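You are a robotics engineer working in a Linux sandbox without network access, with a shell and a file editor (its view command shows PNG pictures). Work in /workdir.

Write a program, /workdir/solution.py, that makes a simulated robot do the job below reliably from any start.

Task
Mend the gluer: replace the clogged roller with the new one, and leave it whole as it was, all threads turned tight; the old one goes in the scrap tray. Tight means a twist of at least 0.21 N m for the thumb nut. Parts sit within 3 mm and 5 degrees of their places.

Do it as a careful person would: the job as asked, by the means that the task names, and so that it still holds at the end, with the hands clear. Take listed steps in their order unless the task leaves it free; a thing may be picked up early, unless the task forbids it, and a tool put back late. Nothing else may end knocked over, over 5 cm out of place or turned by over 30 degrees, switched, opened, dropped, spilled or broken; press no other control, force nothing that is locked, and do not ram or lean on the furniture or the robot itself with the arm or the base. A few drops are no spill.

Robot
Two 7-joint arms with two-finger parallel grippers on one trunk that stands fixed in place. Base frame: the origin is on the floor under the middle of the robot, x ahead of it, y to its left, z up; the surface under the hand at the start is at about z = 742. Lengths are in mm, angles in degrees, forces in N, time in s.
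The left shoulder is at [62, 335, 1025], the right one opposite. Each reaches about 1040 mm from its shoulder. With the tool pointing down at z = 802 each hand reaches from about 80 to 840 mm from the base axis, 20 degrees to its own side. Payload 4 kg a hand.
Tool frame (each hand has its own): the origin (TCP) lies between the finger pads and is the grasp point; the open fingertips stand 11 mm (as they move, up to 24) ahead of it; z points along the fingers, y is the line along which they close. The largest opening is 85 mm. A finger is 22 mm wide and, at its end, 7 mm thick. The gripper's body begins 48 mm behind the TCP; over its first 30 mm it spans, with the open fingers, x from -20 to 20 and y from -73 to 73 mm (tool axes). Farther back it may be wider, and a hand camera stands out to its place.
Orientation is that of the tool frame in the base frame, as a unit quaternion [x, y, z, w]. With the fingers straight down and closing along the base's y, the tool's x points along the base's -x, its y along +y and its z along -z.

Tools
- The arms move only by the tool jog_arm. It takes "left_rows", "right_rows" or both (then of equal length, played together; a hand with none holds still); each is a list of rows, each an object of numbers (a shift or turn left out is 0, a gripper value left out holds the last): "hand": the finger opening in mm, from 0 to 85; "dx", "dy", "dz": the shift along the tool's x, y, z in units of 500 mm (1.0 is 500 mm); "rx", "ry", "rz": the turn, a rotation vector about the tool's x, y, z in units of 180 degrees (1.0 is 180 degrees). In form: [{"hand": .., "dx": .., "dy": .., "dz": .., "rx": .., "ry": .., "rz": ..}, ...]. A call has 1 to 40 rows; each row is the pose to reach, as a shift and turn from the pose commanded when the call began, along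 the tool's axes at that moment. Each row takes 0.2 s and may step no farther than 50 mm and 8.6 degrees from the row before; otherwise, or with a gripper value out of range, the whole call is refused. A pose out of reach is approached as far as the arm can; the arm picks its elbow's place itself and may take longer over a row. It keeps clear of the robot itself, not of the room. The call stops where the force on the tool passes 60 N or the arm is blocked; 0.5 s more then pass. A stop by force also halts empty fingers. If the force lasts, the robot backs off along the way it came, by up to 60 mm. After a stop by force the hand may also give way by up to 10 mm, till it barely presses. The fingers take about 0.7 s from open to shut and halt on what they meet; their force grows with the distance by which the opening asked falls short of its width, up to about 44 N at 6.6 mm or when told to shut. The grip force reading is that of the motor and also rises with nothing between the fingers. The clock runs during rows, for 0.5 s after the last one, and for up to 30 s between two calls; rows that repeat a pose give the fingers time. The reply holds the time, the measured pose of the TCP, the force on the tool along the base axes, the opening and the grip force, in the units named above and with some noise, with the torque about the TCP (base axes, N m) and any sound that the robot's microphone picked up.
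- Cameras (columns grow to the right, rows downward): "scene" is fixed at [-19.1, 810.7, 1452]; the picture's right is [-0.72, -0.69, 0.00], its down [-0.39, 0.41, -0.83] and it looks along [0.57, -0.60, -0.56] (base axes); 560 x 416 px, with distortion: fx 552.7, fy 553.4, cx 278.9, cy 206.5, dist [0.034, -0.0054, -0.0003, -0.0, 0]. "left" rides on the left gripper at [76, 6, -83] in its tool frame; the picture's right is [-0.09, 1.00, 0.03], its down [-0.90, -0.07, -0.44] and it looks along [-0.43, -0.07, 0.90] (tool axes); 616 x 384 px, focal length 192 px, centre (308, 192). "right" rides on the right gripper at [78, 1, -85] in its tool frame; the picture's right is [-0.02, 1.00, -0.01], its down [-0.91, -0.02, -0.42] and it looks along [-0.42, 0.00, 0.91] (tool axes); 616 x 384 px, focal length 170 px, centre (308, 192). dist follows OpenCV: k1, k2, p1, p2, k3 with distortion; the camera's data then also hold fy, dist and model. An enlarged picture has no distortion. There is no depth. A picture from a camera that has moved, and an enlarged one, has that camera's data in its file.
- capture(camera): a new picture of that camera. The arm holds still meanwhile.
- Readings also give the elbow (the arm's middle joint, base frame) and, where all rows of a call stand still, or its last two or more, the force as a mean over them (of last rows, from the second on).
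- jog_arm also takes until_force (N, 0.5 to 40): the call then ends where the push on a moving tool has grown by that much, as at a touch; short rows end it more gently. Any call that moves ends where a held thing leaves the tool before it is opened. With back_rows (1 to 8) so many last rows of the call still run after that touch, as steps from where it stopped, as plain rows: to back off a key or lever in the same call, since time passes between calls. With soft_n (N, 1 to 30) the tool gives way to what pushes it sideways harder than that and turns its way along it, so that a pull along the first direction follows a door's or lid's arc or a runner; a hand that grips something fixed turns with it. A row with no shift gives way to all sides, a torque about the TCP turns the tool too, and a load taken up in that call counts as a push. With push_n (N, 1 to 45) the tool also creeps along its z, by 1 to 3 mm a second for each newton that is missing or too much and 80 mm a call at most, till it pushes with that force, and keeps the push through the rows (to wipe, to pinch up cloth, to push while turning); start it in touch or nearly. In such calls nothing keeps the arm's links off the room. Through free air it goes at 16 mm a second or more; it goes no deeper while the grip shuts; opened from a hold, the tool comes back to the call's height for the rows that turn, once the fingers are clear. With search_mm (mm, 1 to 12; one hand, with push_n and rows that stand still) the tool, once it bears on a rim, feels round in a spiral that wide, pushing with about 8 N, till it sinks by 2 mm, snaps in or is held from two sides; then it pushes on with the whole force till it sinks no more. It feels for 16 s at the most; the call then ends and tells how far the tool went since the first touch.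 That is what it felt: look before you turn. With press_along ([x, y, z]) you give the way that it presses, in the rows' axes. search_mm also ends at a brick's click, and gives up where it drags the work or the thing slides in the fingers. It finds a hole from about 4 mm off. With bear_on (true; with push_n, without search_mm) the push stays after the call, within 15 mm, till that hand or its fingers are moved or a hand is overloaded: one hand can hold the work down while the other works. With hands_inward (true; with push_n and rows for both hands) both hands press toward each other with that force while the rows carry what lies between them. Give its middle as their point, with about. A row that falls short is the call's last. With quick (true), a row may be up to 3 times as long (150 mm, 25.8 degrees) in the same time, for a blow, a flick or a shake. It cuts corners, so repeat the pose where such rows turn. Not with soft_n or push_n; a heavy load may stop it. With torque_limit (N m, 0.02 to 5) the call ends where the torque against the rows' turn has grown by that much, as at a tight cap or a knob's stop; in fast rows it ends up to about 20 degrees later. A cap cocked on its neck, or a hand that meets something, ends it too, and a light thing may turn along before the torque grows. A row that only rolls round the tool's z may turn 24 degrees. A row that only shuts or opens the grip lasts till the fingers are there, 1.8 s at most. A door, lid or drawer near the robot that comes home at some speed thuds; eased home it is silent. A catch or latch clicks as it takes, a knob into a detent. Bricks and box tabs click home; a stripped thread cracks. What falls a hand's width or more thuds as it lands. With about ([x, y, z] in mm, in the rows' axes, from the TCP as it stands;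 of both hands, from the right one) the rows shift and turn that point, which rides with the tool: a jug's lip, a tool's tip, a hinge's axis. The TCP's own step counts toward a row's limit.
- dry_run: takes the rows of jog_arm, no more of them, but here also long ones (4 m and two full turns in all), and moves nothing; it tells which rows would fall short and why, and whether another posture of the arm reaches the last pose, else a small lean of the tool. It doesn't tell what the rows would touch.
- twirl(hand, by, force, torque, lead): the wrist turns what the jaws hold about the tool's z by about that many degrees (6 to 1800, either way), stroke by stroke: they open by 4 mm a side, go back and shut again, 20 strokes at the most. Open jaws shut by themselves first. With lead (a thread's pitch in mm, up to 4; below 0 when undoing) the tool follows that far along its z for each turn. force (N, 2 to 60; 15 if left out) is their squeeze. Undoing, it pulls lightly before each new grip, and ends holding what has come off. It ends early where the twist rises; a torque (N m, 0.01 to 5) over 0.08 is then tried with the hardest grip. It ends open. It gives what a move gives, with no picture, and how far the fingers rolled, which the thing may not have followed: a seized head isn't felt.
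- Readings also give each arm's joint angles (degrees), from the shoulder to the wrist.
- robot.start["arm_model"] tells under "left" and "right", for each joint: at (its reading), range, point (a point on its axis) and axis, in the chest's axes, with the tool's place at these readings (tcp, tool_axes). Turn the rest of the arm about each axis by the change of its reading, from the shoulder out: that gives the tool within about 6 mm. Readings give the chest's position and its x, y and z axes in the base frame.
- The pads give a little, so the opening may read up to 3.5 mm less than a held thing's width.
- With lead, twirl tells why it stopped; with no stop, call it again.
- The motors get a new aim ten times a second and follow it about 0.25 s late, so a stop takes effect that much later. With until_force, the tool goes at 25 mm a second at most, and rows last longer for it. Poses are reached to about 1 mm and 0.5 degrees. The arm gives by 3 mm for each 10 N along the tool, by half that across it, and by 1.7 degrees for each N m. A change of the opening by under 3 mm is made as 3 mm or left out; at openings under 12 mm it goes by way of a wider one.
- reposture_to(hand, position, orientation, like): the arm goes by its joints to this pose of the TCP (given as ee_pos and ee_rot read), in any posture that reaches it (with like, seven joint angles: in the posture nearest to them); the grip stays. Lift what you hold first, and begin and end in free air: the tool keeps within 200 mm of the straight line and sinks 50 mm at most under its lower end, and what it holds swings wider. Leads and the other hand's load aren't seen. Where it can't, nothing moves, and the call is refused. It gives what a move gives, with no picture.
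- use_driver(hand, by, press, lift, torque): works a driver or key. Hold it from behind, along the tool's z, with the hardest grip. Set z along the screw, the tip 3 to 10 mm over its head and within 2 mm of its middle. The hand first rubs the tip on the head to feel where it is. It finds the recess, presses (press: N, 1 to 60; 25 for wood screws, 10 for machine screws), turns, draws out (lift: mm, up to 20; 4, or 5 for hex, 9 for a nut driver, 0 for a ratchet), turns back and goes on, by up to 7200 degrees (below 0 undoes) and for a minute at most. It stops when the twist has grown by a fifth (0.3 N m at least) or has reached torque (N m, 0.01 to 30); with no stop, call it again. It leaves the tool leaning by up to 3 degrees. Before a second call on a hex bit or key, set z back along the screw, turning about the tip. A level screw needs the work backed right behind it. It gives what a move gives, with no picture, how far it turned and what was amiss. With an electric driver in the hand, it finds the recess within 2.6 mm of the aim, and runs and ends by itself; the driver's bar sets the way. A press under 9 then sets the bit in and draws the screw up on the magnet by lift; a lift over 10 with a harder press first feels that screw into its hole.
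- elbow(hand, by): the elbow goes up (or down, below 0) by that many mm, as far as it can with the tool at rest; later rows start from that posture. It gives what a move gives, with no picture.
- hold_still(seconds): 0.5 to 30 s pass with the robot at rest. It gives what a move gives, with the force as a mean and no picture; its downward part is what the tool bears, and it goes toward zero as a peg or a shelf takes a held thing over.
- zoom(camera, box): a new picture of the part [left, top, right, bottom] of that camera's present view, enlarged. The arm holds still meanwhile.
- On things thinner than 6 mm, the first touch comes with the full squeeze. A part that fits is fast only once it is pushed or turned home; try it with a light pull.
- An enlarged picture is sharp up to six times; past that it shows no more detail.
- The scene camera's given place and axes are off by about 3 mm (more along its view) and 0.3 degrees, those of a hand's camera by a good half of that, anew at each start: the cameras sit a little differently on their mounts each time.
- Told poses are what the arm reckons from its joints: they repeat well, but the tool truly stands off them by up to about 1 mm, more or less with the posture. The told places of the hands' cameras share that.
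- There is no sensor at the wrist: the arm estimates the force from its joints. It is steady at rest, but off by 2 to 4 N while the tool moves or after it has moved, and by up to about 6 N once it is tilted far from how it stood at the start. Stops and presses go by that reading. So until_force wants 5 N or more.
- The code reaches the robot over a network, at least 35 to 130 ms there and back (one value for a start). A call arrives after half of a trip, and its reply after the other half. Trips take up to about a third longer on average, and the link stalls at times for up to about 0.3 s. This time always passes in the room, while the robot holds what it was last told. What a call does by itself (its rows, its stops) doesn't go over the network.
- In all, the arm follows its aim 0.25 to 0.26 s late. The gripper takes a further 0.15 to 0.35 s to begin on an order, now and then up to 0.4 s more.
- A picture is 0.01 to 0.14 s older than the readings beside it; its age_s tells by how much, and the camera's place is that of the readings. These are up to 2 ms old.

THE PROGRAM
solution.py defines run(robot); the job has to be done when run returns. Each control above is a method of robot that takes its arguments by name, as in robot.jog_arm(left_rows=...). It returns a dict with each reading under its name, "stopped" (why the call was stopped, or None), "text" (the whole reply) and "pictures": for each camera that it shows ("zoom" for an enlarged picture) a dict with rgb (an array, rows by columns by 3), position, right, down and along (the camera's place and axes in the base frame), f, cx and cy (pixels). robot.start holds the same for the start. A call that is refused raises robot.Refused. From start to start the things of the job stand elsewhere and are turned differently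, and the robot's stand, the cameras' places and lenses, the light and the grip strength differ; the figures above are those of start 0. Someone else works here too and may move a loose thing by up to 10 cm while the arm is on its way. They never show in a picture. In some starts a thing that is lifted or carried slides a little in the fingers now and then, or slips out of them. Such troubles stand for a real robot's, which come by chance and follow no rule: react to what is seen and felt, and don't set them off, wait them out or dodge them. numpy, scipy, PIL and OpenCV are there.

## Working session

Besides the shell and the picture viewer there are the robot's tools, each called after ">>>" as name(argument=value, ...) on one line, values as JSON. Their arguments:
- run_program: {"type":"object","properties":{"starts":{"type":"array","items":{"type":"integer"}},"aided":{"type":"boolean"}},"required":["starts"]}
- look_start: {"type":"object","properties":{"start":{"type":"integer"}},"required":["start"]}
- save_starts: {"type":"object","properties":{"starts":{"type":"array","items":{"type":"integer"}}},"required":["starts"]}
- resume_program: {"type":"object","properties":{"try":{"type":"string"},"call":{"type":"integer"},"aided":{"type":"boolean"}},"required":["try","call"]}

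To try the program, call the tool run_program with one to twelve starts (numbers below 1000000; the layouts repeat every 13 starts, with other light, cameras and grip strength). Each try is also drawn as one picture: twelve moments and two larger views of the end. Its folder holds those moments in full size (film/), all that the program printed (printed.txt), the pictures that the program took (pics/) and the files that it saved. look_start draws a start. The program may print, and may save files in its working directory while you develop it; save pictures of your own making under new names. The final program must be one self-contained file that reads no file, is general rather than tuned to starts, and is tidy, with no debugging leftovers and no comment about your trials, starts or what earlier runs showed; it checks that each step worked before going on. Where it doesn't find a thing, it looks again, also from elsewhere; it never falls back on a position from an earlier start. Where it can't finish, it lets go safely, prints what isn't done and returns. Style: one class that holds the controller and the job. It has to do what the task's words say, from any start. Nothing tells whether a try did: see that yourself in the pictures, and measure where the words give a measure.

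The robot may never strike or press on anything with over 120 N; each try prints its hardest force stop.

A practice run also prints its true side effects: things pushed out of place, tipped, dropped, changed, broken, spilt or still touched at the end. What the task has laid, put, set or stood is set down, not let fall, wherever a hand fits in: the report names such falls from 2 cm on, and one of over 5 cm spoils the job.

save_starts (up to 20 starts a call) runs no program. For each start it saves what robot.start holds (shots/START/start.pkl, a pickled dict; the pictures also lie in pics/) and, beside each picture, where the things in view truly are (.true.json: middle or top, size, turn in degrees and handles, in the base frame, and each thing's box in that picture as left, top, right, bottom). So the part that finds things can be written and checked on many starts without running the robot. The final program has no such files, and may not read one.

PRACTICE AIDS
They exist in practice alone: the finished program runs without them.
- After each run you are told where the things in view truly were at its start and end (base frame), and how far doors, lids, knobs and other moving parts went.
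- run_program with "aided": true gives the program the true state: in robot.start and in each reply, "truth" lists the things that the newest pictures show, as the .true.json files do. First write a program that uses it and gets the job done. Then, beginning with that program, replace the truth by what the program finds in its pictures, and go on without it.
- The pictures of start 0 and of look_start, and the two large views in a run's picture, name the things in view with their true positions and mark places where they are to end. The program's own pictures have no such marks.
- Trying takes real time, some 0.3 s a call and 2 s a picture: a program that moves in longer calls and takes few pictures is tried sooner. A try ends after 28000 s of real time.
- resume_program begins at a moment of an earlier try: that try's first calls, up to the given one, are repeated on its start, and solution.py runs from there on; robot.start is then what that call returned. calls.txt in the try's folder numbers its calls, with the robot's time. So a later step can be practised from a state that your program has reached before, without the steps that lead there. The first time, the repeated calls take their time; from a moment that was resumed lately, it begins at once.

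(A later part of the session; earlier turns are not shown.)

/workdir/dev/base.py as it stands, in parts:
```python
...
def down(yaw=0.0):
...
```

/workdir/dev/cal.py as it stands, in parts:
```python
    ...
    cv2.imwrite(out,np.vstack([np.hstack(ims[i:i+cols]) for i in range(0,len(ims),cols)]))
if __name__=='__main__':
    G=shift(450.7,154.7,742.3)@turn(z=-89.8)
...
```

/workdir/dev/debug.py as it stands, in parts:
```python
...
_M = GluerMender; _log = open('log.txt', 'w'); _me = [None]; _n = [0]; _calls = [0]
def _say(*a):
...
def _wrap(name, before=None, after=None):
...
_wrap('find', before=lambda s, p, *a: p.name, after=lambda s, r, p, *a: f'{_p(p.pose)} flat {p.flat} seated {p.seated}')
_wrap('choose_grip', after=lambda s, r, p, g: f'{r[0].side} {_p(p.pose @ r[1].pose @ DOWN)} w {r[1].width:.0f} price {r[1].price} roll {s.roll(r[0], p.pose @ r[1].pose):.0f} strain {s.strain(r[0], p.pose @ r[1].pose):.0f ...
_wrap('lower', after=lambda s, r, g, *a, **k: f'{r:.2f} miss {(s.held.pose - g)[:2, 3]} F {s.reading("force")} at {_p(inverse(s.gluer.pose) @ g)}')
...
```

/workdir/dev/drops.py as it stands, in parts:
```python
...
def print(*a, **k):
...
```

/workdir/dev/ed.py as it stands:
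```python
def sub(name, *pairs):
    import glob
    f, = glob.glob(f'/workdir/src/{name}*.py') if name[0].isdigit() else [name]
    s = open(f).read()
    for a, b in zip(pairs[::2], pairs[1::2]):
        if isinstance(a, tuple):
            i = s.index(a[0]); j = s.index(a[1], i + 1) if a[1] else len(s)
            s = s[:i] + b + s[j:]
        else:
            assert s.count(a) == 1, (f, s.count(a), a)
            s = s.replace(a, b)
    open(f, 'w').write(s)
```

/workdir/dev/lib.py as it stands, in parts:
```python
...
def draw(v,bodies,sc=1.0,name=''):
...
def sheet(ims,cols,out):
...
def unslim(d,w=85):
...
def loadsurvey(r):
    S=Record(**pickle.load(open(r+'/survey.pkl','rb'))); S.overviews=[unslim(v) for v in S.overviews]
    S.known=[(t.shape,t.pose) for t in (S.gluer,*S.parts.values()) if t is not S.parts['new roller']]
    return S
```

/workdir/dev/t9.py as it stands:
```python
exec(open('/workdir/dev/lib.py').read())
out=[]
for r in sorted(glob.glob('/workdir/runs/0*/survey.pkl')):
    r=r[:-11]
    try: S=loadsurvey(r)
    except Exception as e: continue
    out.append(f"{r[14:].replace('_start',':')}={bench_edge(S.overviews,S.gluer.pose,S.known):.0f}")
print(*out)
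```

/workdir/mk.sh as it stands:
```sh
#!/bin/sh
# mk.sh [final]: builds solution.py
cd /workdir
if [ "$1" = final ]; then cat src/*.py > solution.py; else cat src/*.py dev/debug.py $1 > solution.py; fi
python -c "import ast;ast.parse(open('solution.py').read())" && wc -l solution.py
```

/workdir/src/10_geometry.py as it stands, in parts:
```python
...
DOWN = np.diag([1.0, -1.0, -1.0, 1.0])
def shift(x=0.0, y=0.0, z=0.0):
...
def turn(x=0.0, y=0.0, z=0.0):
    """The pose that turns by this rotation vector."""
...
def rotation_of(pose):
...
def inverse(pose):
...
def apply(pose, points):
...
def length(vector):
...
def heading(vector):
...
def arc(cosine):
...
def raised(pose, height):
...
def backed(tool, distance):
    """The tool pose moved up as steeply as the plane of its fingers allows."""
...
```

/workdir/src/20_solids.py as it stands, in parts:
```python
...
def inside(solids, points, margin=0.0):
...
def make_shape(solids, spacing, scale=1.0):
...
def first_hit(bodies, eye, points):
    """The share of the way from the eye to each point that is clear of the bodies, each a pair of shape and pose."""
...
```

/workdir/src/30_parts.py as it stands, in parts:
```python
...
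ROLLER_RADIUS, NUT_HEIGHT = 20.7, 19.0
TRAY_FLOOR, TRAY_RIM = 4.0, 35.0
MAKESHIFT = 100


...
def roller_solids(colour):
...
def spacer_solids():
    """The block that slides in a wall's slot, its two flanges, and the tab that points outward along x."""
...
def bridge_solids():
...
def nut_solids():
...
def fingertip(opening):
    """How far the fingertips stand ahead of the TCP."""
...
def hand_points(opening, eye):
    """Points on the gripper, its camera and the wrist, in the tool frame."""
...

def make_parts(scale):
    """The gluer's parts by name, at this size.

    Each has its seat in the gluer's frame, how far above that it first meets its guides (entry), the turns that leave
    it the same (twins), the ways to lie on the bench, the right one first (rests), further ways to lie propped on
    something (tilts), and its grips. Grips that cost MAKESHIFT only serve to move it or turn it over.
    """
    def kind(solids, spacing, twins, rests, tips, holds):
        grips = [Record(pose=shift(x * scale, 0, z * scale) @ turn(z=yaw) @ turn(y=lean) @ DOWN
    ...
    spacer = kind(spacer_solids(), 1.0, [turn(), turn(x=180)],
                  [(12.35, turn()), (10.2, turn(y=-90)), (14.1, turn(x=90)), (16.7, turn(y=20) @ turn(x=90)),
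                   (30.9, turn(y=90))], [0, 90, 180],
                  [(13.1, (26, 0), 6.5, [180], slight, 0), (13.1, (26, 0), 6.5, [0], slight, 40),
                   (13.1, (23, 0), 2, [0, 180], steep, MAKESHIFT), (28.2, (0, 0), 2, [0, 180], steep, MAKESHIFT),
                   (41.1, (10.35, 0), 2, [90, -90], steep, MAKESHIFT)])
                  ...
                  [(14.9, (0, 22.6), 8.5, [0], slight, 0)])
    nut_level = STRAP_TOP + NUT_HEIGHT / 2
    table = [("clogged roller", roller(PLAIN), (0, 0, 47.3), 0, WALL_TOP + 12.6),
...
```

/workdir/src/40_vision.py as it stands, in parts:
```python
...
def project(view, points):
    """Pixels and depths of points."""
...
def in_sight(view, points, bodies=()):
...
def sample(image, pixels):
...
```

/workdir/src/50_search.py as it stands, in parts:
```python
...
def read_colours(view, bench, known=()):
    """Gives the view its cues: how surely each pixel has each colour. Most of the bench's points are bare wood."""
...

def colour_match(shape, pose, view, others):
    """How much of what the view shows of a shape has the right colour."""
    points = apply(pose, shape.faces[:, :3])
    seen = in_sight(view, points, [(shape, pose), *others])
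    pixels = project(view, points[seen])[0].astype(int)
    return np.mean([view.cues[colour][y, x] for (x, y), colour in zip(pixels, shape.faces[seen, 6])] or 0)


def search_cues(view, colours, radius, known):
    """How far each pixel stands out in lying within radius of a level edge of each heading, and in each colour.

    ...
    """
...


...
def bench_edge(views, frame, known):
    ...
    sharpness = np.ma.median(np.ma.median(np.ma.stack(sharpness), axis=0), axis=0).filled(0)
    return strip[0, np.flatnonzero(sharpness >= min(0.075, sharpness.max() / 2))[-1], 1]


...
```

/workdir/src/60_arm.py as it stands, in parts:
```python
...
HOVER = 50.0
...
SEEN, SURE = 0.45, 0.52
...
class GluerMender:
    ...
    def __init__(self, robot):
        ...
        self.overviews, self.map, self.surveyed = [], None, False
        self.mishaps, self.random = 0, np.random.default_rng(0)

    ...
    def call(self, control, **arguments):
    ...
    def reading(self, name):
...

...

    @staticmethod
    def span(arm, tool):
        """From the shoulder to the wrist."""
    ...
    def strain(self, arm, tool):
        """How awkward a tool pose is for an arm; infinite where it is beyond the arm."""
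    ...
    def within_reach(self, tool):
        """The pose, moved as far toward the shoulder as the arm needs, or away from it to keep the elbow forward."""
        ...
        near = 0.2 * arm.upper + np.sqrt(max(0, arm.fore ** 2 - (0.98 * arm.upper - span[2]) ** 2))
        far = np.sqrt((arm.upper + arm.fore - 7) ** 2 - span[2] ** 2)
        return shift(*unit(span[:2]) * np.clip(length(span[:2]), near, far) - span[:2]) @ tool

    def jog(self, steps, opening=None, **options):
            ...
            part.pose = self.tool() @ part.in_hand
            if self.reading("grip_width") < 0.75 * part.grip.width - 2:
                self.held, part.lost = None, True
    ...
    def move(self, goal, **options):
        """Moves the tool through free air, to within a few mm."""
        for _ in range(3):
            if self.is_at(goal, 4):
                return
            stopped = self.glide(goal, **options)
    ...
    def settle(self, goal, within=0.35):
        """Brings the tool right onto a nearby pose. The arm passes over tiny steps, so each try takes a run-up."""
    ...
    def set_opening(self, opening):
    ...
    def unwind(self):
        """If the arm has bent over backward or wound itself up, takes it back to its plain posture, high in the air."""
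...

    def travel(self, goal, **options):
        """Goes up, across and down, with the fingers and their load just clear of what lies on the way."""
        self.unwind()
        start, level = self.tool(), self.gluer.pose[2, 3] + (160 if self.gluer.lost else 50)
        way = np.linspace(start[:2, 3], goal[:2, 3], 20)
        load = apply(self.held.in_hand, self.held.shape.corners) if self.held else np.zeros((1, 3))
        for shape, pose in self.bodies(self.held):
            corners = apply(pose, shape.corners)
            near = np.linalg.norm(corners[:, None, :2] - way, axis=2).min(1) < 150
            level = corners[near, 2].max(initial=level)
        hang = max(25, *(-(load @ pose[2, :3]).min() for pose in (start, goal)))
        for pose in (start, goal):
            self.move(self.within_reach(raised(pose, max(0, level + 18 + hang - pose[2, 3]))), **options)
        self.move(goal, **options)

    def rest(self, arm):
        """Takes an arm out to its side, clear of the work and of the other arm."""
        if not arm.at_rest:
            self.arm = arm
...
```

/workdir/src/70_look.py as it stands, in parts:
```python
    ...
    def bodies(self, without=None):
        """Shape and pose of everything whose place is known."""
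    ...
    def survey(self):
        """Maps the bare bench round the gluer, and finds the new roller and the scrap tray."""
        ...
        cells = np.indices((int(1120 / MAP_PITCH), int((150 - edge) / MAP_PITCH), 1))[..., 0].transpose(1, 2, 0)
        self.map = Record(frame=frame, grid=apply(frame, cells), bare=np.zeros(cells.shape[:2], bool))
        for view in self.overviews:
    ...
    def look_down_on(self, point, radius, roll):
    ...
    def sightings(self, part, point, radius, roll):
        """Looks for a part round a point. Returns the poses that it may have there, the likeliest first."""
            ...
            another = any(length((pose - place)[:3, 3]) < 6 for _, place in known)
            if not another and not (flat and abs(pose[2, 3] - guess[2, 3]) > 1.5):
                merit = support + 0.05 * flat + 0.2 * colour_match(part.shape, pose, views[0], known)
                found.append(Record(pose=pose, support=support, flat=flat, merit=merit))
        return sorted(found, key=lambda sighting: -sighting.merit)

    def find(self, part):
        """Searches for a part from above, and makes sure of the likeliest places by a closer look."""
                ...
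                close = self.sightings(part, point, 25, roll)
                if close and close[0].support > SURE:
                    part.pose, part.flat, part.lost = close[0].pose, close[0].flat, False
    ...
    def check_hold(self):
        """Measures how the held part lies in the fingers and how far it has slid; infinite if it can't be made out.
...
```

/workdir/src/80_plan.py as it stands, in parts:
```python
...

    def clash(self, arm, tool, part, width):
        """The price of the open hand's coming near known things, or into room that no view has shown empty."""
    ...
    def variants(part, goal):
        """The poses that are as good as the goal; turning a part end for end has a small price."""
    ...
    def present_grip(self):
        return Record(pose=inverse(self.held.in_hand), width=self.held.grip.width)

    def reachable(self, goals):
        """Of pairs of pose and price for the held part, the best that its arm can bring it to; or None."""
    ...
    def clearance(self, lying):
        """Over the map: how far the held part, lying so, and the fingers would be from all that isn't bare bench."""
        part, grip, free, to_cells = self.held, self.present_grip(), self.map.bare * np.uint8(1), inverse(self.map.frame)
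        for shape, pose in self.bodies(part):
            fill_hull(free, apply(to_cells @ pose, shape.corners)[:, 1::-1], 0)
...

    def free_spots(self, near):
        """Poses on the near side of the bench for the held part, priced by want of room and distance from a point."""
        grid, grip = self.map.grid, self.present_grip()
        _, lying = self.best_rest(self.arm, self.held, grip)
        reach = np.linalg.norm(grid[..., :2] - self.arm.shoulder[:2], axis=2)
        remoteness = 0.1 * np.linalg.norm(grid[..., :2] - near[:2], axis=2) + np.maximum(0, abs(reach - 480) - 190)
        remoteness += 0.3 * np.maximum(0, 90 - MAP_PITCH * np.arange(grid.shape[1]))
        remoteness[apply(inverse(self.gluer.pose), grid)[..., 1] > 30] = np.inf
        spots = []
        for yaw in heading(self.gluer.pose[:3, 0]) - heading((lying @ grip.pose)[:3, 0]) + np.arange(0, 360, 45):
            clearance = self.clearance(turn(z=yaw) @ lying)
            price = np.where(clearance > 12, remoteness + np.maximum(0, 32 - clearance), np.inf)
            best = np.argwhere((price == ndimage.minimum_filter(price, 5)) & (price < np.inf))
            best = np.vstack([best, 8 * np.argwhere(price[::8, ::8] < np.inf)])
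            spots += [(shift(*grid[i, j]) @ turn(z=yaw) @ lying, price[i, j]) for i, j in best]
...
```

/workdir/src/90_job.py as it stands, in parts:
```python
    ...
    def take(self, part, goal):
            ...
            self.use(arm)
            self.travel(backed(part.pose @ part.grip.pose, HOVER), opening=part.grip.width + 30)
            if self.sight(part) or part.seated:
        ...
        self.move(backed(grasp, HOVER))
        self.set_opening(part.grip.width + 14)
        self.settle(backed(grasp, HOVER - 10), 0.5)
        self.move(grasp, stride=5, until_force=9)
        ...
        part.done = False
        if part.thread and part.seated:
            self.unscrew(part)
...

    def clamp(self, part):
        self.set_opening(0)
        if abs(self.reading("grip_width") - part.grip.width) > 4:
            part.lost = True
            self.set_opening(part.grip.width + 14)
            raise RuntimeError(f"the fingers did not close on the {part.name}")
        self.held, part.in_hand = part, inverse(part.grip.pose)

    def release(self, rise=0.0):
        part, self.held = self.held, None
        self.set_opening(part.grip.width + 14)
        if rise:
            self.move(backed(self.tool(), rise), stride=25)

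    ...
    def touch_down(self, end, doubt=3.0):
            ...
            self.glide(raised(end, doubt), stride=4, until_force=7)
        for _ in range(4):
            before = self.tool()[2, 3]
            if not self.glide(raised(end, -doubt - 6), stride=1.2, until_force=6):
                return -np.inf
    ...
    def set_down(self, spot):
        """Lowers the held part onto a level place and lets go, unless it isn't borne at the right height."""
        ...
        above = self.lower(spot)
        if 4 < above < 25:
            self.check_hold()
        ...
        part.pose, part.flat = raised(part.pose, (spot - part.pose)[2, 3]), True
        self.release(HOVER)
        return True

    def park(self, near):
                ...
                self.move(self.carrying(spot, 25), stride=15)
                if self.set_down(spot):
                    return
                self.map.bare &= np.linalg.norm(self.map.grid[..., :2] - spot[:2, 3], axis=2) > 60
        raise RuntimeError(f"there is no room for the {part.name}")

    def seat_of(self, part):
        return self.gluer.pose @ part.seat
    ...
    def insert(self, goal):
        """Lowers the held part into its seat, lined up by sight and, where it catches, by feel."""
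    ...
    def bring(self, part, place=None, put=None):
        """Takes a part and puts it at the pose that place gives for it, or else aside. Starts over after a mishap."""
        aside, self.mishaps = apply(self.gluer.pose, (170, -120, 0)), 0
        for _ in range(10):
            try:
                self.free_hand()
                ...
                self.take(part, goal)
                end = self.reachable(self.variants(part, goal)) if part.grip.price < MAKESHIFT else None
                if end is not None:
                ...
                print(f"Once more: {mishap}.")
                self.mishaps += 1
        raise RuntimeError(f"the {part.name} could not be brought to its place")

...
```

View /workdir/v/a.png

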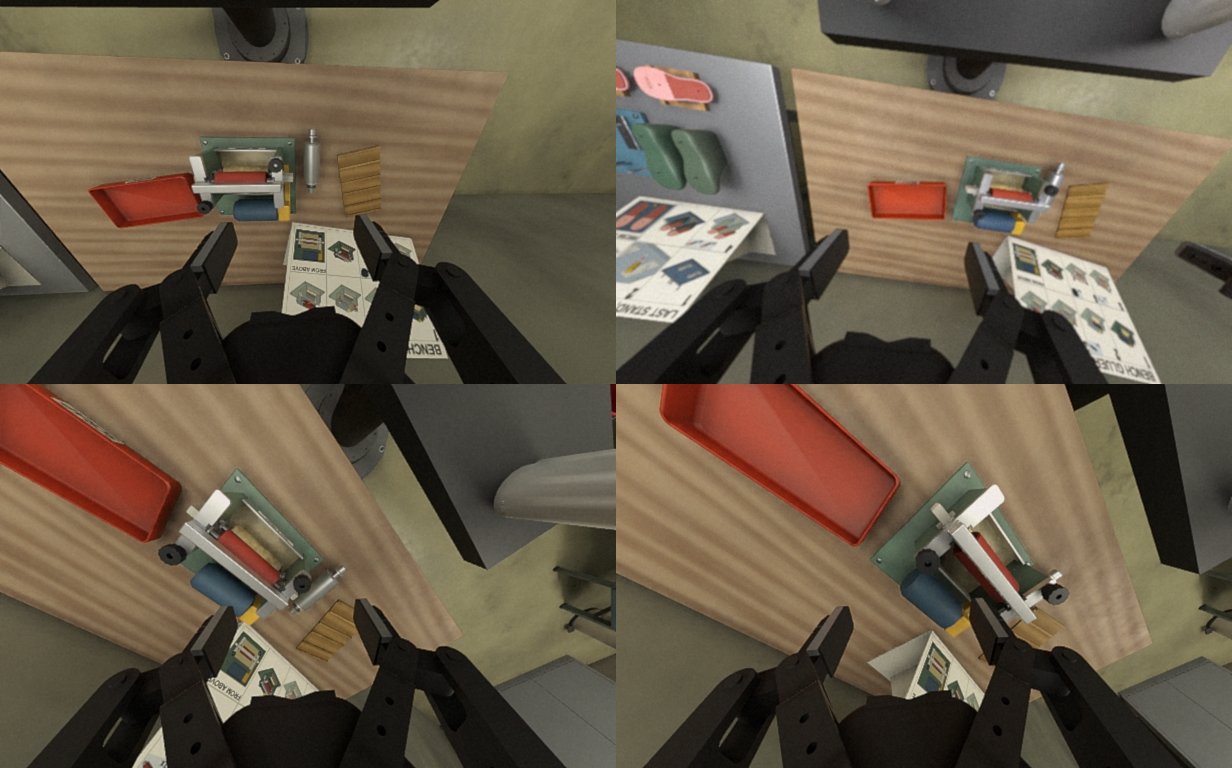

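```bash
cd /workdir && cat > /tmp/e.py <<'E'
import sys; sys.path.insert(0,'/workdir/dev')
from ed import sub
sub('50','min(0.075, sharpness','min(0.06, sharpness',
('def colour_match','def search_cues'),'''def colour_match(shape, pose, view, others):
    """How much of the side of a shape that faces the camera is seen to have the right colour."""
    points = apply(pose, shape.faces[:, :3])
    facing = first_hit([(shape, pose)], view.eye, points) == 1
    seen = facing & in_sight(view, points, others)
    pixels = project(view, points[seen])[0].astype(int)
    return sum(view.cues[colour][y, x] for (x, y), colour in zip(pixels, shape.faces[seen, 6])) / (1 + facing.sum())


''')
sub('30','MAKESHIFT = 100\n','',
('def make_parts','    nut_level'),'''def make_grip(pose, width, price=0.0, makeshift=False):
    """A way to hold a part: the tool's pose in the part's frame, and the opening to come and go with."""
    return Record(pose=pose, width=width, opening=round(width) + (9 if makeshift else 14), price=price,
                  makeshift=makeshift)


def makeshift_grips(part):
    """Grips that only serve to move a part or turn it over: the fingers close level across it, just as it lies.

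    They are priced by how much the part would turn as they close, and by how far from its middle they hold it.
    """
    points = apply(part.pose, part.shape.edges[:, :3])
    first = heading(part.pose[:3, np.abs(part.pose[2, :3]).argmin()])
    for yaw, lean in product(range(0, 360, 30), range(-54, 55, 18)):
        frame = shift(*points.mean(0)) @ turn(z=first + yaw) @ turn(y=lean) @ DOWN
        local = apply(inverse(frame), points)
        for x in np.array([0, -1, 1]) * min(0.3 * np.ptp(local[:, 0]), 35):
            strip = local[np.abs(local[:, 0] - x) < 10]
            for depth in {2.0, min(2.0, strip[:, 2].min(initial=0) + 10)}:
                caught = strip[strip[:, 2] < depth]
                if len(caught) and 6 < np.ptp(caught[:, 1]) < 66:
                    low, high = caught[:, 1].min(), caught[:, 1].max()
                    one, other = caught[caught[:, 1] < low + 0.8], caught[caught[:, 1] > high - 0.8]
                    lever = np.maximum(one.min(0) - other.max(0), other.min(0) - one.max(0))[::2].max(initial=0)
                    wedge = np.ptp(local[(np.abs(local[:, 0] - x) < 12) & (local[:, 2] < depth + 2), 1]) - high + low
                    tool = frame @ shift(x, (low + high) / 2, depth - fingertip(high - low))
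                    yield make_grip(inverse(part.pose) @ tool, high - low, 100 + 10 * lever + 60 * wedge + abs(x), True)


def make_parts(scale):
    """The gluer's parts by name, at this size.

    Each has its seat in the gluer's frame, how far above that it first meets its guides (entry), the turns that leave
    it the same (twins), the ways to lie on the bench, the right one first (rests), further ways to lie propped on
    something (tilts), and the grips to fit it by.
    """
    def kind(solids, spacing, twins, rests, tips, holds):
        grips = [make_grip(shift(x * scale, 0, z * scale) @ turn(z=yaw) @ turn(y=lean) @ DOWN
                           @ shift(z=depth * scale - fingertip(width * scale)), width * scale, price)
                 for width, (x, z), depth, yaw, leans, price in holds for lean in leans]
        rests = [shift(z=height * scale) @ pose for height, pose in rests]
        tilts = rests + [turn(y=angle) @ turn(z=tip) for tip, angle in product(tips, (18, 40))]
        return dict(shape=make_shape(solids, spacing, scale), twins=twins, rests=rests, tilts=tilts, grips=grips)

    def roller(colour):
        return kind(roller_solids(colour), 2.0, [turn(z=a) @ turn(x=b) for a in (0, 180) for b in range(0, 360, 15)],
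                    [(ROLLER_RADIUS, turn())], [0],
                    [(2 * ROLLER_RADIUS, (0, 0), depth, 0, slight, price) for depth, price in ((12, 0), (7, 8))])

    slight = (0, 12, -12, 24, -24)
    nut = kind(nut_solids(), 1.0, [turn(z=a) for a in range(0, 360, 15)],
               [(NUT_HEIGHT / 2, turn()), (13.2, turn(y=90)), (NUT_HEIGHT / 2, turn(y=180))], [0],
               [(26.3, (0, 3), 7, 0, [0], 0)])
    spacer = kind(spacer_solids(), 1.0, [turn(), turn(x=180)],
                  [(12.35, turn()), (10.2, turn(y=-90)), (14.1, turn(x=90)), (15.1, turn(x=45)),
                   (16.7, turn(y=20) @ turn(x=90)), (30.9, turn(y=90))], [0, 90, 180],
                  [(13.1, (26, 0), 6.5, 180, slight, 0), (13.1, (26, 0), 6.5, 0, slight, 40)])
    bridge = kind(bridge_solids(), 2.0, [turn(), turn(z=180)], [(0, turn())], [0, 55, 90, 125],
                  [(14.9, (0, 22.6), 8.5, 0, slight, 0)])
''')
sub('60','self.mishaps, self.random','self.retries, self.random',
'        far = np.sqrt((arm.upper + arm.fore - 7) ** 2 - span[2] ** 2)\n',
'        far = np.sqrt((arm.upper + arm.fore - max(7, 0.15 * span[2] - 27)) ** 2 - span[2] ** 2)\n',
('    def travel','    def rest'),'''    def travel(self, goal, **options):
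        """Goes up, across and down, with the hand and its load just clear of what lies on the way."""
        self.unwind()
        start, level = self.tool(), self.gluer.pose[2, 3] + (160 if self.gluer.lost else 50)
        way, lean = np.linspace(start[:2, 3], goal[:2, 3], 20), arc(-max(start[2, 2], goal[2, 2]))
        for shape, pose in self.bodies(self.held):
            corners = apply(pose, shape.corners)
            near = np.linalg.norm(corners[:, None, :2] - way, axis=2).min(1) < 150 + 2 * lean
            level = corners[near, 2].max(initial=level)
        load = hand_points(0, tuple(self.arm.lens.eye))
        if self.held:
            load = np.vstack([load, apply(self.held.in_hand, self.held.shape.corners)])
        level += 18 - min((load @ pose[2, :3]).min() for pose in (start, goal))
        for pose in (start, goal):
            self.move(self.within_reach(raised(pose, max(0, level - pose[2, 3]))), **options)
        self.move(goal, **options, **({} if self.held and lean < 30 else {"until_force": 20}))

''')
sub('70','bare=np.zeros(cells.shape[:2], bool))','bare=np.zeros(cells.shape[:2], bool),\n                          barred=np.zeros(cells.shape[:2], bool))',
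'''            if not another and not (flat and abs(pose[2, 3] - guess[2, 3]) > 1.5):
                merit = support + 0.05 * flat + 0.2 * colour_match(part.shape, pose, views[0], known)
                found.append(Record(pose=pose, support=support, flat=flat, merit=merit))
''','''            colour = max(colour_match(part.shape, pose, view, known) for view in views)
            if colour > 0.12 and not another and not (flat and abs(pose[2, 3] - guess[2, 3]) > 1.5):
                found.append(Record(pose=pose, support=support, flat=flat, merit=support + 0.05 * flat + 0.2 * colour))
''')
sub('80',('    def clash','    @staticmethod\n    def variants'),'''    def clash(self, arm, tool, part, opening):
        """The price of the open hand's coming near known things, or into room that no view has shown empty."""
        points = apply(tool, hand_points(opening, tuple(arm.lens.eye)))
        price = 100 * max(0, self.gluer.pose[2, 3] - points[:, 2].min())
        for shape, pose in self.bodies(part):
            local = apply(inverse(pose), points)
            local = local[((local > shape.corners.min(0) - 4) & (local < shape.corners.max(0) + 4)).all(1)]
            if len(local):
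                price += 10 * inside(shape.solids, local, 4).any() + 40 * np.sqrt(inside(shape.solids, local).sum())
            if price > 130:
                return np.inf
        local = apply(inverse(self.gluer.pose), points)
        unknown = (local[:, 2] > 60) & (np.abs(local[:, :2]).max(1) > 160)
        for view in self.overviews:
            unknown &= sample(view.wood, project(view, points[None])[0])[0] < 0.5
        return price + 30 * unknown.mean()

    def cheapest(self, part, options):
        """Of rows of price, arm, grip and poses of the part: the one that costs least with strain and clashes.

        As tries fail the prices are blurred, so that other ways get their turn.
        """
        priced = []
        for price, arm, grip, poses in options:
            price += 25 * self.retries * self.random.random()
            for tool in (pose @ grip.pose for pose in reversed(poses) if price < np.inf):
                price += max(self.strain(arm, tool), self.strain(arm, raised(tool, HOVER)))
            priced.append(Record(price=price, arm=arm, grip=grip, poses=poses))
        least, best = np.inf, None
        for option in sorted(priced, key=lambda option: option.price):
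            if option.price >= least:
                break
            price = option.price + sum(self.clash(option.arm, pose @ option.grip.pose, part, option.grip.opening)
                                       for pose in option.poses)
            if price < least:
                least, best = price, option
        return best

    @staticmethod
    def best_rest(arm, part, grip):
        """The rank and pose of the best way to lie in which a part that is held so can be set down."""
        points = apply(grip.pose, hand_points(grip.opening, tuple(arm.lens.eye)))
        poses = [min((rest @ twin for twin in part.twins), key=lambda pose: pose[2] @ grip.pose[:, 2])
                 for rest in part.rests]
        fitting = ((rank, pose) for rank, pose in enumerate(poses)
                   if pose[2] @ grip.pose[:, 2] < -0.5 and apply(pose, points)[:, 2].min() > -1)
        return next(fitting, (9, min(poses, key=lambda pose: pose[2] @ grip.pose[:, 2])))

    def choose_grip(self, part, goal):
        """The arm and grip to take a part by: one that fits the goal, or else one to set it down the right way up."""
        ends = self.variants(part, goal)
        proper = [make_grip(twin @ grip.pose, grip.width, grip.price) for grip, twin in product(part.grips, part.twins)]
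        for grips in (proper, [] if part.seated else makeshift_grips(part)):
            options = []
            for grip, arm in product(grips, self.arms):
                if self.strain(arm, part.pose @ grip.pose) < np.inf:
                    price = grip.price + 15 * (arm is not self.arm) + 25 * (not arm.calibrated)
                    options.append((price + 300 + 150 * self.best_rest(arm, part, grip)[0], arm, grip, [part.pose]))
                    options += [(price + extra, arm, grip, [part.pose, end]) for end, extra in ends
                                if not grip.makeshift and end[2] @ grip.pose[:, 2] < -0.8]
            choice = self.cheapest(part, options)
            if choice:
                return choice.arm, choice.grip
        raise LookupError(f"the hands can't get at the {part.name}")

''',
'return Record(pose=inverse(self.held.in_hand), width=self.held.grip.width)','return make_grip(inverse(self.held.in_hand), self.held.grip.width, makeshift=self.held.grip.makeshift)',
'''        part, grip, free, to_cells = self.held, self.present_grip(), self.map.bare * np.uint8(1), inverse(self.map.frame)
''','''        part, grip, to_cells = self.held, self.present_grip(), inverse(self.map.frame)
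        free = np.uint8(self.map.bare & ~self.map.barred)
''',
('    def free_spots','            best = np.argwhere((price'),'''    def free_spots(self, near):
        """Poses abreast of the gluer for the held part, priced by want of room and by the distance from a point."""
        grid, grip = self.map.grid, self.present_grip()
        _, lying = self.best_rest(self.arm, self.held, grip)
        reach = np.linalg.norm(grid[..., :2] - self.arm.shoulder[:2], axis=2)
        behind = apply(inverse(self.gluer.pose), grid)[..., 1]
        remoteness = 0.1 * np.linalg.norm(grid[..., :2] - near[:2], axis=2) + np.maximum(0, abs(reach - 480) - 190)
        remoteness += np.where(behind > 30, np.inf, 0.3 * np.maximum(0, -90 - behind))
        spots = []
        for yaw in heading(self.gluer.pose[:3, 0]) - heading((lying @ grip.pose)[:3, 0]) + np.arange(0, 360, 45):
            clearance = self.clearance(turn(z=yaw) @ lying)
            turning = length(rotation_of(turn(z=yaw) @ lying @ inverse(self.held.pose)))
            price = np.where(clearance > 12, remoteness + np.maximum(0, 36 - clearance) + 0.04 * turning, np.inf)
''')
sub('90','opening=part.grip.width + 30','opening=min(85, part.grip.width + 30)',
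('        self.set_opening(part.grip.width + 14)\n        self.settle','        if part.thread and part.seated'),'''        self.set_opening(part.grip.opening)
        self.settle(backed(grasp, HOVER - 10), 0.5)
        part.lost, part.done = True, False
        self.move(grasp, stride=5, until_force=9)
        self.clamp(part)
''',
('    def clamp','        if rise:'),'''    def clamp(self, part):
        self.set_opening(0)
        width, grip = float(self.reading("grip_width")), part.grip
        part.lost = width < 4 or abs(width - grip.width) > (20 if grip.makeshift else 4)
        if part.lost:
            self.set_opening(grip.opening)
            raise RuntimeError(f"the fingers did not close on the {part.name}")
        self.held, part.in_hand, part.thickness = part, inverse(grip.pose), width

    def release(self, rise=0.0):
        part, self.held = self.held, None
        self.set_opening(part.grip.opening)
''',
('        if 4 < above < 25','        self.release(HOVER)\n        return True'),'''        if 4 < abs(above) < 25:
            self.check_hold()
            above = (part.pose - spot)[2, 3] if part.slide < np.inf and not part.grip.makeshift else 0
        if abs(above) > 4:
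            return False
        part.pose, part.flat = raised(part.pose, (spot - part.pose)[2, 3]), True
''',
'''                if self.set_down(spot):
                    return
                self.map.bare &= np.linalg.norm(self.map.grid[..., :2] - spot[:2, 3], axis=2) > 60
''','''                if self.set_down(spot):
                    if part.grip.makeshift or part.slide == np.inf:
                        self.find(part)
                    return
                self.map.barred |= np.linalg.norm(self.map.grid[..., :2] - spot[:2, 3], axis=2) < 60
''',
'aside, self.mishaps = apply(self.gluer.pose, (170, -120, 0)), 0\n        for _ in range(10):\n',
'aside = apply(self.gluer.pose, (170, -120, 0))\n        for attempt in range(10):\n            self.retries = max(0, attempt - 1)\n',
'self.reachable(self.variants(part, goal)) if part.grip.price < MAKESHIFT else None','None if part.grip.makeshift else self.reachable(self.variants(part, goal))',
'                self.mishaps += 1\n','',
'for _ in range(3):\n            try:\n                if self.gluer','for _ in range(4):\n            try:\n                if self.gluer')
sub('60','0.75 * part.grip.width - 2','0.75 * part.thickness - 2')
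sub('/workdir/dev/debug.py','p, r[1].width):.0f}','p, r[1].opening):.0f}','price {r[1].price}','price {r[1].price:.0f}')
E
python /tmp/e.py && grep -n "MAKESHIFT\|mishaps\|width + 14" src/*.py; ./mk.sh; python dev/t9.py
```

```text
1717 solution.py
012:1=-216 012:11=-210 012:2=-218 012:4=-220 012:5=-210 012:6=-214 012:7=-212 012:9=-210 013:0=-214 013:2=-214 013:7=-212 015:1=-220 015:10=-222 015:11=-212 015:12=-214 015:3=-220 015:5=-212 015:6=-214 015:8=-216 015:9=-212 016:11=-212 016:18=-210 016:20=-214 016:25=-222 016:4=-222 016:9=-212 017:11=-212 017:14=-214 017:15=-216 017:25=-222 017:4=-222 017:9=-212 021:26=-216 021:27=-220 021:28=-216 021:29=-220 021:31=-212 021:32=-220 021:33=-214 021:34=-214
```

```bash
cd /workdir && cat > /tmp/e.py <<'E'
import sys; sys.path.insert(0,'/workdir/dev')
from ed import sub
sub('30','100 + 10 * lever + 60 * wedge + abs(x), True','40 + 10 * lever + 60 * wedge + abs(x), True')
sub('80','+ 40 * np.sqrt','+ 80 * np.sqrt','price > 130','price > 250',
('        ends = self.variants(part, goal)','    @staticmethod\n    def variants'),'''        options, ends = [], self.variants(part, goal)
        grips = [make_grip(twin @ grip.pose, grip.width, grip.price) for grip, twin in product(part.grips, part.twins)]
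        for grip, arm in product(grips if part.seated else [*grips, *makeshift_grips(part)], self.arms):
            if self.strain(arm, part.pose @ grip.pose) < np.inf:
                price = grip.price + 15 * (arm is not self.arm) + 25 * (not arm.calibrated)
                options.append((price + 300 + 150 * self.best_rest(arm, part, grip)[0], arm, grip, [part.pose]))
                options += [(price + extra, arm, grip, [part.pose, end]) for end, extra in ends
                            if not grip.makeshift and end[2] @ grip.pose[:, 2] < -0.8]
        choice = self.cheapest(part, options)
        if choice is None:
            raise LookupError(f"the hands can't get at the {part.name}")
        return choice.arm, choice.grip

''')
sub('90','part.lost, part.done = True, False','part.lost, part.done = not part.seated, False',
'        part, self.held = self.held, None\n        self.set_opening(part.grip.opening)','        part, self.held = self.held, None\n        self.set_opening(max(part.grip.opening, part.thickness + 8))')
E
python /tmp/e.py; cat > dev/t10.py <<'E'
exec(open('/workdir/dev/lib.py').read())
import time,re
def ctl(run):
    m=object.__new__(GluerMender); vars(m).update(pickle.load(open(run+'/survey.pkl','rb')))
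    m.overviews=[read_colours(unslim(v),m.map.grid,m.bodies()) for v in m.overviews]
    m.parts=make_parts(m.gluer.scale); m.retries=0; m.map.barred=m.map.bare&False
    return m
def setup(m,d):
    for n,p in m.parts.items(): p.pose=d['poses'].get(n); p.lost=p.pose is None
    m.look_down_on=lambda *a:[read_colours(unslim(v),m.map.grid,m.bodies()) for v in d['views']]
if __name__=='__main__':
  res=[]
  for run in sys.argv[2:]:
    m=ctl(run)
    for f in sorted(glob.glob(run+'/s[0-9]*.pkl')):
        d=pickle.load(open(f,'rb'))
        if d['radius']>30: continue
        setup(m,d); part=m.parts[d['name']]
        r=m.sightings(part,d['point'],25,0)
        if not r or r[0].support<SURE: continue
        s=r[0]; V=m.look_down_on(); col=max(colour_match(part.shape,s.pose,v,m.bodies()) for v in V)
        t=d['truth'] or []; t=t['things'] if isinstance(t,dict) else t
        mid=apply(s.pose,(part.shape.corners.min(0)+part.shape.corners.max(0))/2)
        err=min([length(mid-x['centre']) for x in t if 'centre' in x and d['name'].replace('left ','').replace('right ','') in x['name']] or [-1])
        res.append((f,d['name'],s,col,err))
  pickle.dump(res,open(sys.argv[1],'wb'))
E
(python dev/t10.py /tmp/r1.pkl runs/021_start2* runs/017_start1* & python dev/t10.py /tmp/r2.pkl runs/021_start3* runs/017_start[49] ; wait) 2>&1 | tail -5
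python - <<'E'
import pickle
from types import SimpleNamespace
import collections
D=collections.defaultdict(list)
for f,n,s,c,e in pickle.load(open('/tmp/r1.pkl','rb'))+pickle.load(open('/tmp/r2.pkl','rb')):
    D[n.replace('left ','').replace('right ','')].append(f"{s.support:.2f}/{c:.2f}/{e:.0f}")
for k,v in D.items(): print(k,*v)
E
```

```text
Still running in the background as job /tmp/bash_jobs.1000/f3091c23708e (pid 5590).
```

```bash
cd /workdir && cat > dev/drops.py <<'E'
_mv = _M.move; _rng = [None]; _drops = [0]; _missed = {}
def _move(self, goal, **k):
    if _rng[0] is None: _rng[0] = np.random.default_rng(int(abs(self.robot.start['pictures']['left']['position'][0]) * 1000) + SEED)
    rng, part = _rng[0], self.held
    if part and not part.seated and _sys._getframe(1).f_code.co_name == 'travel' and length((goal - self.tool())[:3, 3]) > 25 and _drops[0] < 8 and _fresh[0] and rng.random() < (0.25 if 'nut' in part.name or 'spacer' in part.name else 0.15):
        _drops[0] += 1; _fresh[0] = False
        at = shift(*(goal - self.tool())[:3, 3] * rng.uniform(0, 1)) @ self.tool()
        _mv(self, at @ turn(y=rng.uniform(-6, 6)))
        self.held, part.lost = None, True
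        self.set_opening(part.grip.width + 6); self.call('hold_still', seconds=1.0)
        _say('DROP', part.name, apply(inverse(self.gluer.pose), part.pose[:3, 3]).round())
        raise RuntimeError('drop')
    _mv(self, goal, **k)
_M.move = _move
_br = _M.bring; _fresh = [True]
def _bring(self, part, *a):
    if _missed.get(part.name, 0) >= 2:
        if 'nut' in part.name: return
        raise Exception('gone ' + part.name)
    _fresh[0] = not part.lost
    try: _br(self, part, *a)
    except LookupError:
        _missed[part.name] = _missed.get(part.name, 0) + (2 if not any(p.seated for p in self.parts.values()) else 1); raise
_M.bring = _bring
def _truth(self, part):
    t = self.state.get('truth') or []; t = t['things'] if isinstance(t, dict) else t
    return [apply(inverse(self.gluer.pose), x['centre']).round().astype(int) for x in t if 'centre' in x and part.name.replace('left ', '').replace('right ', '') in x['name']]
_wrap('find', after=lambda s, r, p: f'true {_truth(s, p)}')
_print = print
def print(*a, **k):
    if 'file' in k or not str(a[0]).startswith('Once'): _print(*a, **k)
SEED = 2
E
./mk.sh dev/drops.py
```

```text
1747 solution.py
```

```bash
cat /tmp/bash_jobs.1000/f3091c23708e/stdout /tmp/bash_jobs.1000/f3091c23708e/stderr
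```

```text
new roller 0.65/0.64/1 0.62/0.72/0 0.65/0.50/1 0.66/0.38/0 0.63/0.63/-1 0.62/0.51/-1 0.65/0.61/-1 0.59/0.61/1 0.62/0.61/1 0.62/0.70/1 0.62/0.64/1 0.58/0.43/-1 0.61/0.49/-1
spacer 0.75/0.56/1 0.72/0.81/0 0.77/0.84/1 0.59/0.75/2 0.73/0.70/1 0.76/0.85/1 0.73/0.85/1 0.78/0.86/2 0.78/0.86/2 0.59/0.90/1 0.78/0.87/1 0.83/0.77/1 0.79/0.85/2 0.69/0.21/264 0.77/0.78/1
nut 0.52/0.17/372 0.73/0.28/-1 0.81/0.28/0 0.53/0.53/7 0.53/0.13/7 0.56/0.53/7 0.52/0.37/8 0.56/0.55/7 0.57/0.52/7 0.54/0.52/7 0.54/0.52/8 0.56/0.52/8 0.58/0.52/7 0.55/0.52/8 0.56/0.52/7 0.53/0.58/7 0.55/0.52/7 0.55/0.56/7 0.55/0.20/74 0.52/0.55/8 0.73/0.74/-1 0.69/0.43/2
clogged roller 0.71/0.46/1 0.69/0.56/1
bridge 0.73/0.60/1 0.55/0.51/1 0.55/0.68/1 0.75/0.70/0 0.75/0.72/0
pressure roller 0.56/0.59/1 0.70/0.86/1
```

```bash
cd /workdir && cat > /tmp/e.py <<'E'
__name__='x'
exec(open('/workdir/dev/t10.py').read())
ims=[];k=0
for f,n,s,c,e in pickle.load(open('/tmp/r1.pkl','rb'))+pickle.load(open('/tmp/r2.pkl','rb')):
    if e>20 or (e>5 and k<1) or (c<0.3 and e<3):
        k+=5<e<20
        d=pickle.load(open(f,'rb')); P=make_parts(d['scale'])[n]
        print(f,n,apply(inverse(d['poses']['gluer']),s.pose[:3,3]).round())
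        ims.append(np.hstack([draw(unslim(v),[(P.shape,s.pose)],0.6,f'{" "*9}{f[14:]} {c:.2f} {e:.0f}')[:,60:310] for v in d['views']]))
sheet(ims,3,'/workdir/v/a.png')
E
python /tmp/e.py
```

```text
runs/021_start27/s040.pkl right nut [-198.  293.   24.]
runs/021_start27/s082.pkl left nut [ 398. -171.   11.]
runs/021_start28/s043.pkl left nut [209. -75.  11.]
runs/021_start28/s052.pkl left nut [-54. -36.  30.]
runs/021_start28/s147.pkl left nut [-58. -28. 105.]
runs/021_start34/s071.pkl right spacer [-37. 255.  16.]
```

View /workdir/v/a.png

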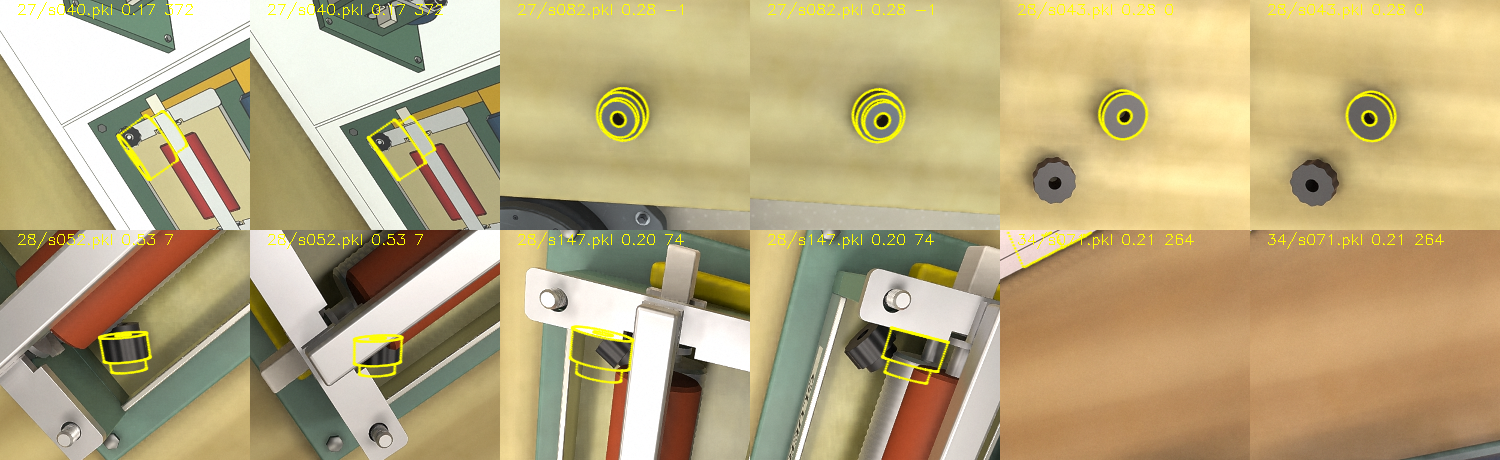

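```bash
cd /workdir && cat > /tmp/e.py <<'E'
import sys; sys.path.insert(0,'/workdir/dev')
from ed import sub
sub('70',('            colour = max(colour_match','        return sorted(found'),'''            framed = all(in_sight(view, pose[None, :3, 3]) for view in views)
            if framed and not another and not (flat and abs(pose[2, 3] - guess[2, 3]) > 1.5):
                merit = support + 0.05 * flat + 0.1 * sum(colour_match(part.shape, pose, view, known) for view in views)
                found.append(Record(pose=pose, support=support, flat=flat, merit=merit))
''','if close and close[0].support > SURE:','if close and min(close[0].support, close[0].merit - 0.11) > SURE:')
E
python /tmp/e.py; ./mk.sh dev/drops.py; cat > /tmp/e.py <<'E'
__name__='x'
exec(open('/workdir/dev/t10.py').read())
M={}
for f,n,s,c,e in pickle.load(open('/tmp/r1.pkl','rb'))+pickle.load(open('/tmp/r2.pkl','rb')):
    if e>5 or 'new' in n: continue
    run=os.path.dirname(f)
    if run not in M: M={run:ctl(run)}
    m=M[run]; setup(m,pickle.load(open(f,'rb'))); p=m.parts[n]; p.pose=s.pose; p.lost=False; t=time.time()
    try:
        arm,g=m.choose_grip(p,m.seat_of(p)); T=p.pose@g.pose
        r=f'{arm.side} lean {arc(-T[2,2]):.0f} w {g.width:.0f} price {g.price:.0f} clash {m.clash(arm,T,p,g.opening):.0f} rank {m.best_rest(arm,p,g)[0]}'
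    except LookupError: r='none'
    print(f[14:-4],n,apply(inverse(m.gluer.pose),s.pose[:3,3]).round(),s.pose[2,:3].round(1),r,f'{time.time()-t:.1f}s')
E
python /tmp/e.py
```

```text
1748 solution.py
26/s109 right spacer [374. -71.  13.] [0. 0. 1.] left lean 0 w 13 price 0 clash 5 rank 0 0.4s
26/s114 left spacer [-52.  -9.  89.] [-0.7 -0.   0.7] left lean 18 w 28 price 58 clash 11 rank 0 0.3s
26/s117 left spacer [   5. -108.   16.] [0.3 0.6 0.8] left lean 0 w 18 price 161 clash 0 rank 0 0.3s
27/s082 left nut [ 398. -171.   11.] [ 0.  0. -1.] right lean 36 w 27 price 40 clash 2 rank 1 0.2s
28/s017 clogged roller [265. 103.  35.] [-0.2  0.   1. ] right lean 9 w 44 price 8 clash 10 rank 0 0.7s
28/s043 left nut [209. -75.  11.] [-0. -0.  1.] right lean 0 w 28 price 0 clash 0 rank 0 0.3s
29/s013 bridge [-294.    4.   11.] [ 0. -0.  1.] left lean 0 w 15 price 0 clash 8 rank 0 0.3s
11/s007 left nut [-157.  -51.   15.] [-0.8  0.2  0.6] left lean 0 w 32 price 50 clash 2 rank 0 0.3s
31/s009 left nut [252. -61.  15.] [-1.  0.  0.] left lean 36 w 29 price 40 clash 1 rank 0 0.4s
31/s016 bridge [109. -19.  69.] [-0.7 -0.   0.7] left lean 23 w 16 price 0 clash 175 rank 0 0.3s
31/s028 pressure roller [ 54. -91.  58.] [-0.5  0.   0.9] left lean 33 w 46 price 0 clash 1 rank 0 0.7s
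31/s035 right spacer [323.  27.  13.] [0. 0. 1.] left lean 0 w 45 price 40 clash 8 rank 0 0.2s
32/s013 right spacer [251. -64.  15.] [-0.   0.7  0.7] right lean 0 w 43 price 54 clash 4 rank 0 0.5s
32/s016 right spacer [ 188. -125.   27.] [-0.6  0.8  0. ] left lean 36 w 35 price 43 clash 174 rank 0 0.2s
32/s027 left spacer [-190.  -80.   12.] [-0. -0.  1.] left lean 0 w 14 price 0 clash 1 rank 0 0.2s
32/s032 clogged roller [ 1.  4. 45.] [ 0.1 -0.   1. ] left lean 8 w 43 price 0 clash 0 rank 0 0.4s
33/s039 bridge [126. -16.  67.] [-0.7 -0.   0.7] left lean 18 w 17 price 0 clash 3 rank 0 0.3s
33/s042 bridge [214. -68.   8.] [0.1 0.  1. ] left lean 5 w 17 price 0 clash 2 rank 0 0.3s
33/s045 bridge [230. -75.  -1.] [0. 0. 1.] left lean 0 w 17 price 0 clash 2 rank 0 0.1s
33/s050 pressure roller [274. -18.  52.] [-0.4 -0.   0.9] left lean 15 w 47 price 0 clash 12 rank 0 0.5s
34/s015 left spacer [237. -20.  12.] [0. 0. 1.] left lean 0 w 13 price 0 clash 9 rank 0 0.4s
34/s019 left spacer [  70. -114.   15.] [-0.   0.5  0.9] left lean 0 w 42 price 54 clash 10 rank 0 0.3s
34/s043 left spacer [-137.   86.   16.] [-0.   0.6  0.8] left lean 0 w 42 price 52 clash 5 rank 0 0.1s
34/s046 left spacer [-160.  192.   13.] [0. 0. 1.] left lean 18 w 42 price 41 clash 13 rank 0 0.1s
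34/s049 left spacer [-217.   32.   15.] [ 0.3 -0.   0.9] left lean 6 w 13 price 0 clash 4 rank 0 0.1s
34/s056 right spacer [199. -23.  13.] [0. 0. 1.] left lean 0 w 13 price 0 clash 5 rank 0 0.2s
34/s074 left spacer [153.  87.  13.] [ 0. -0.  1.] right lean 36 w 42 price 51 clash 99 rank 0 0.2s
```

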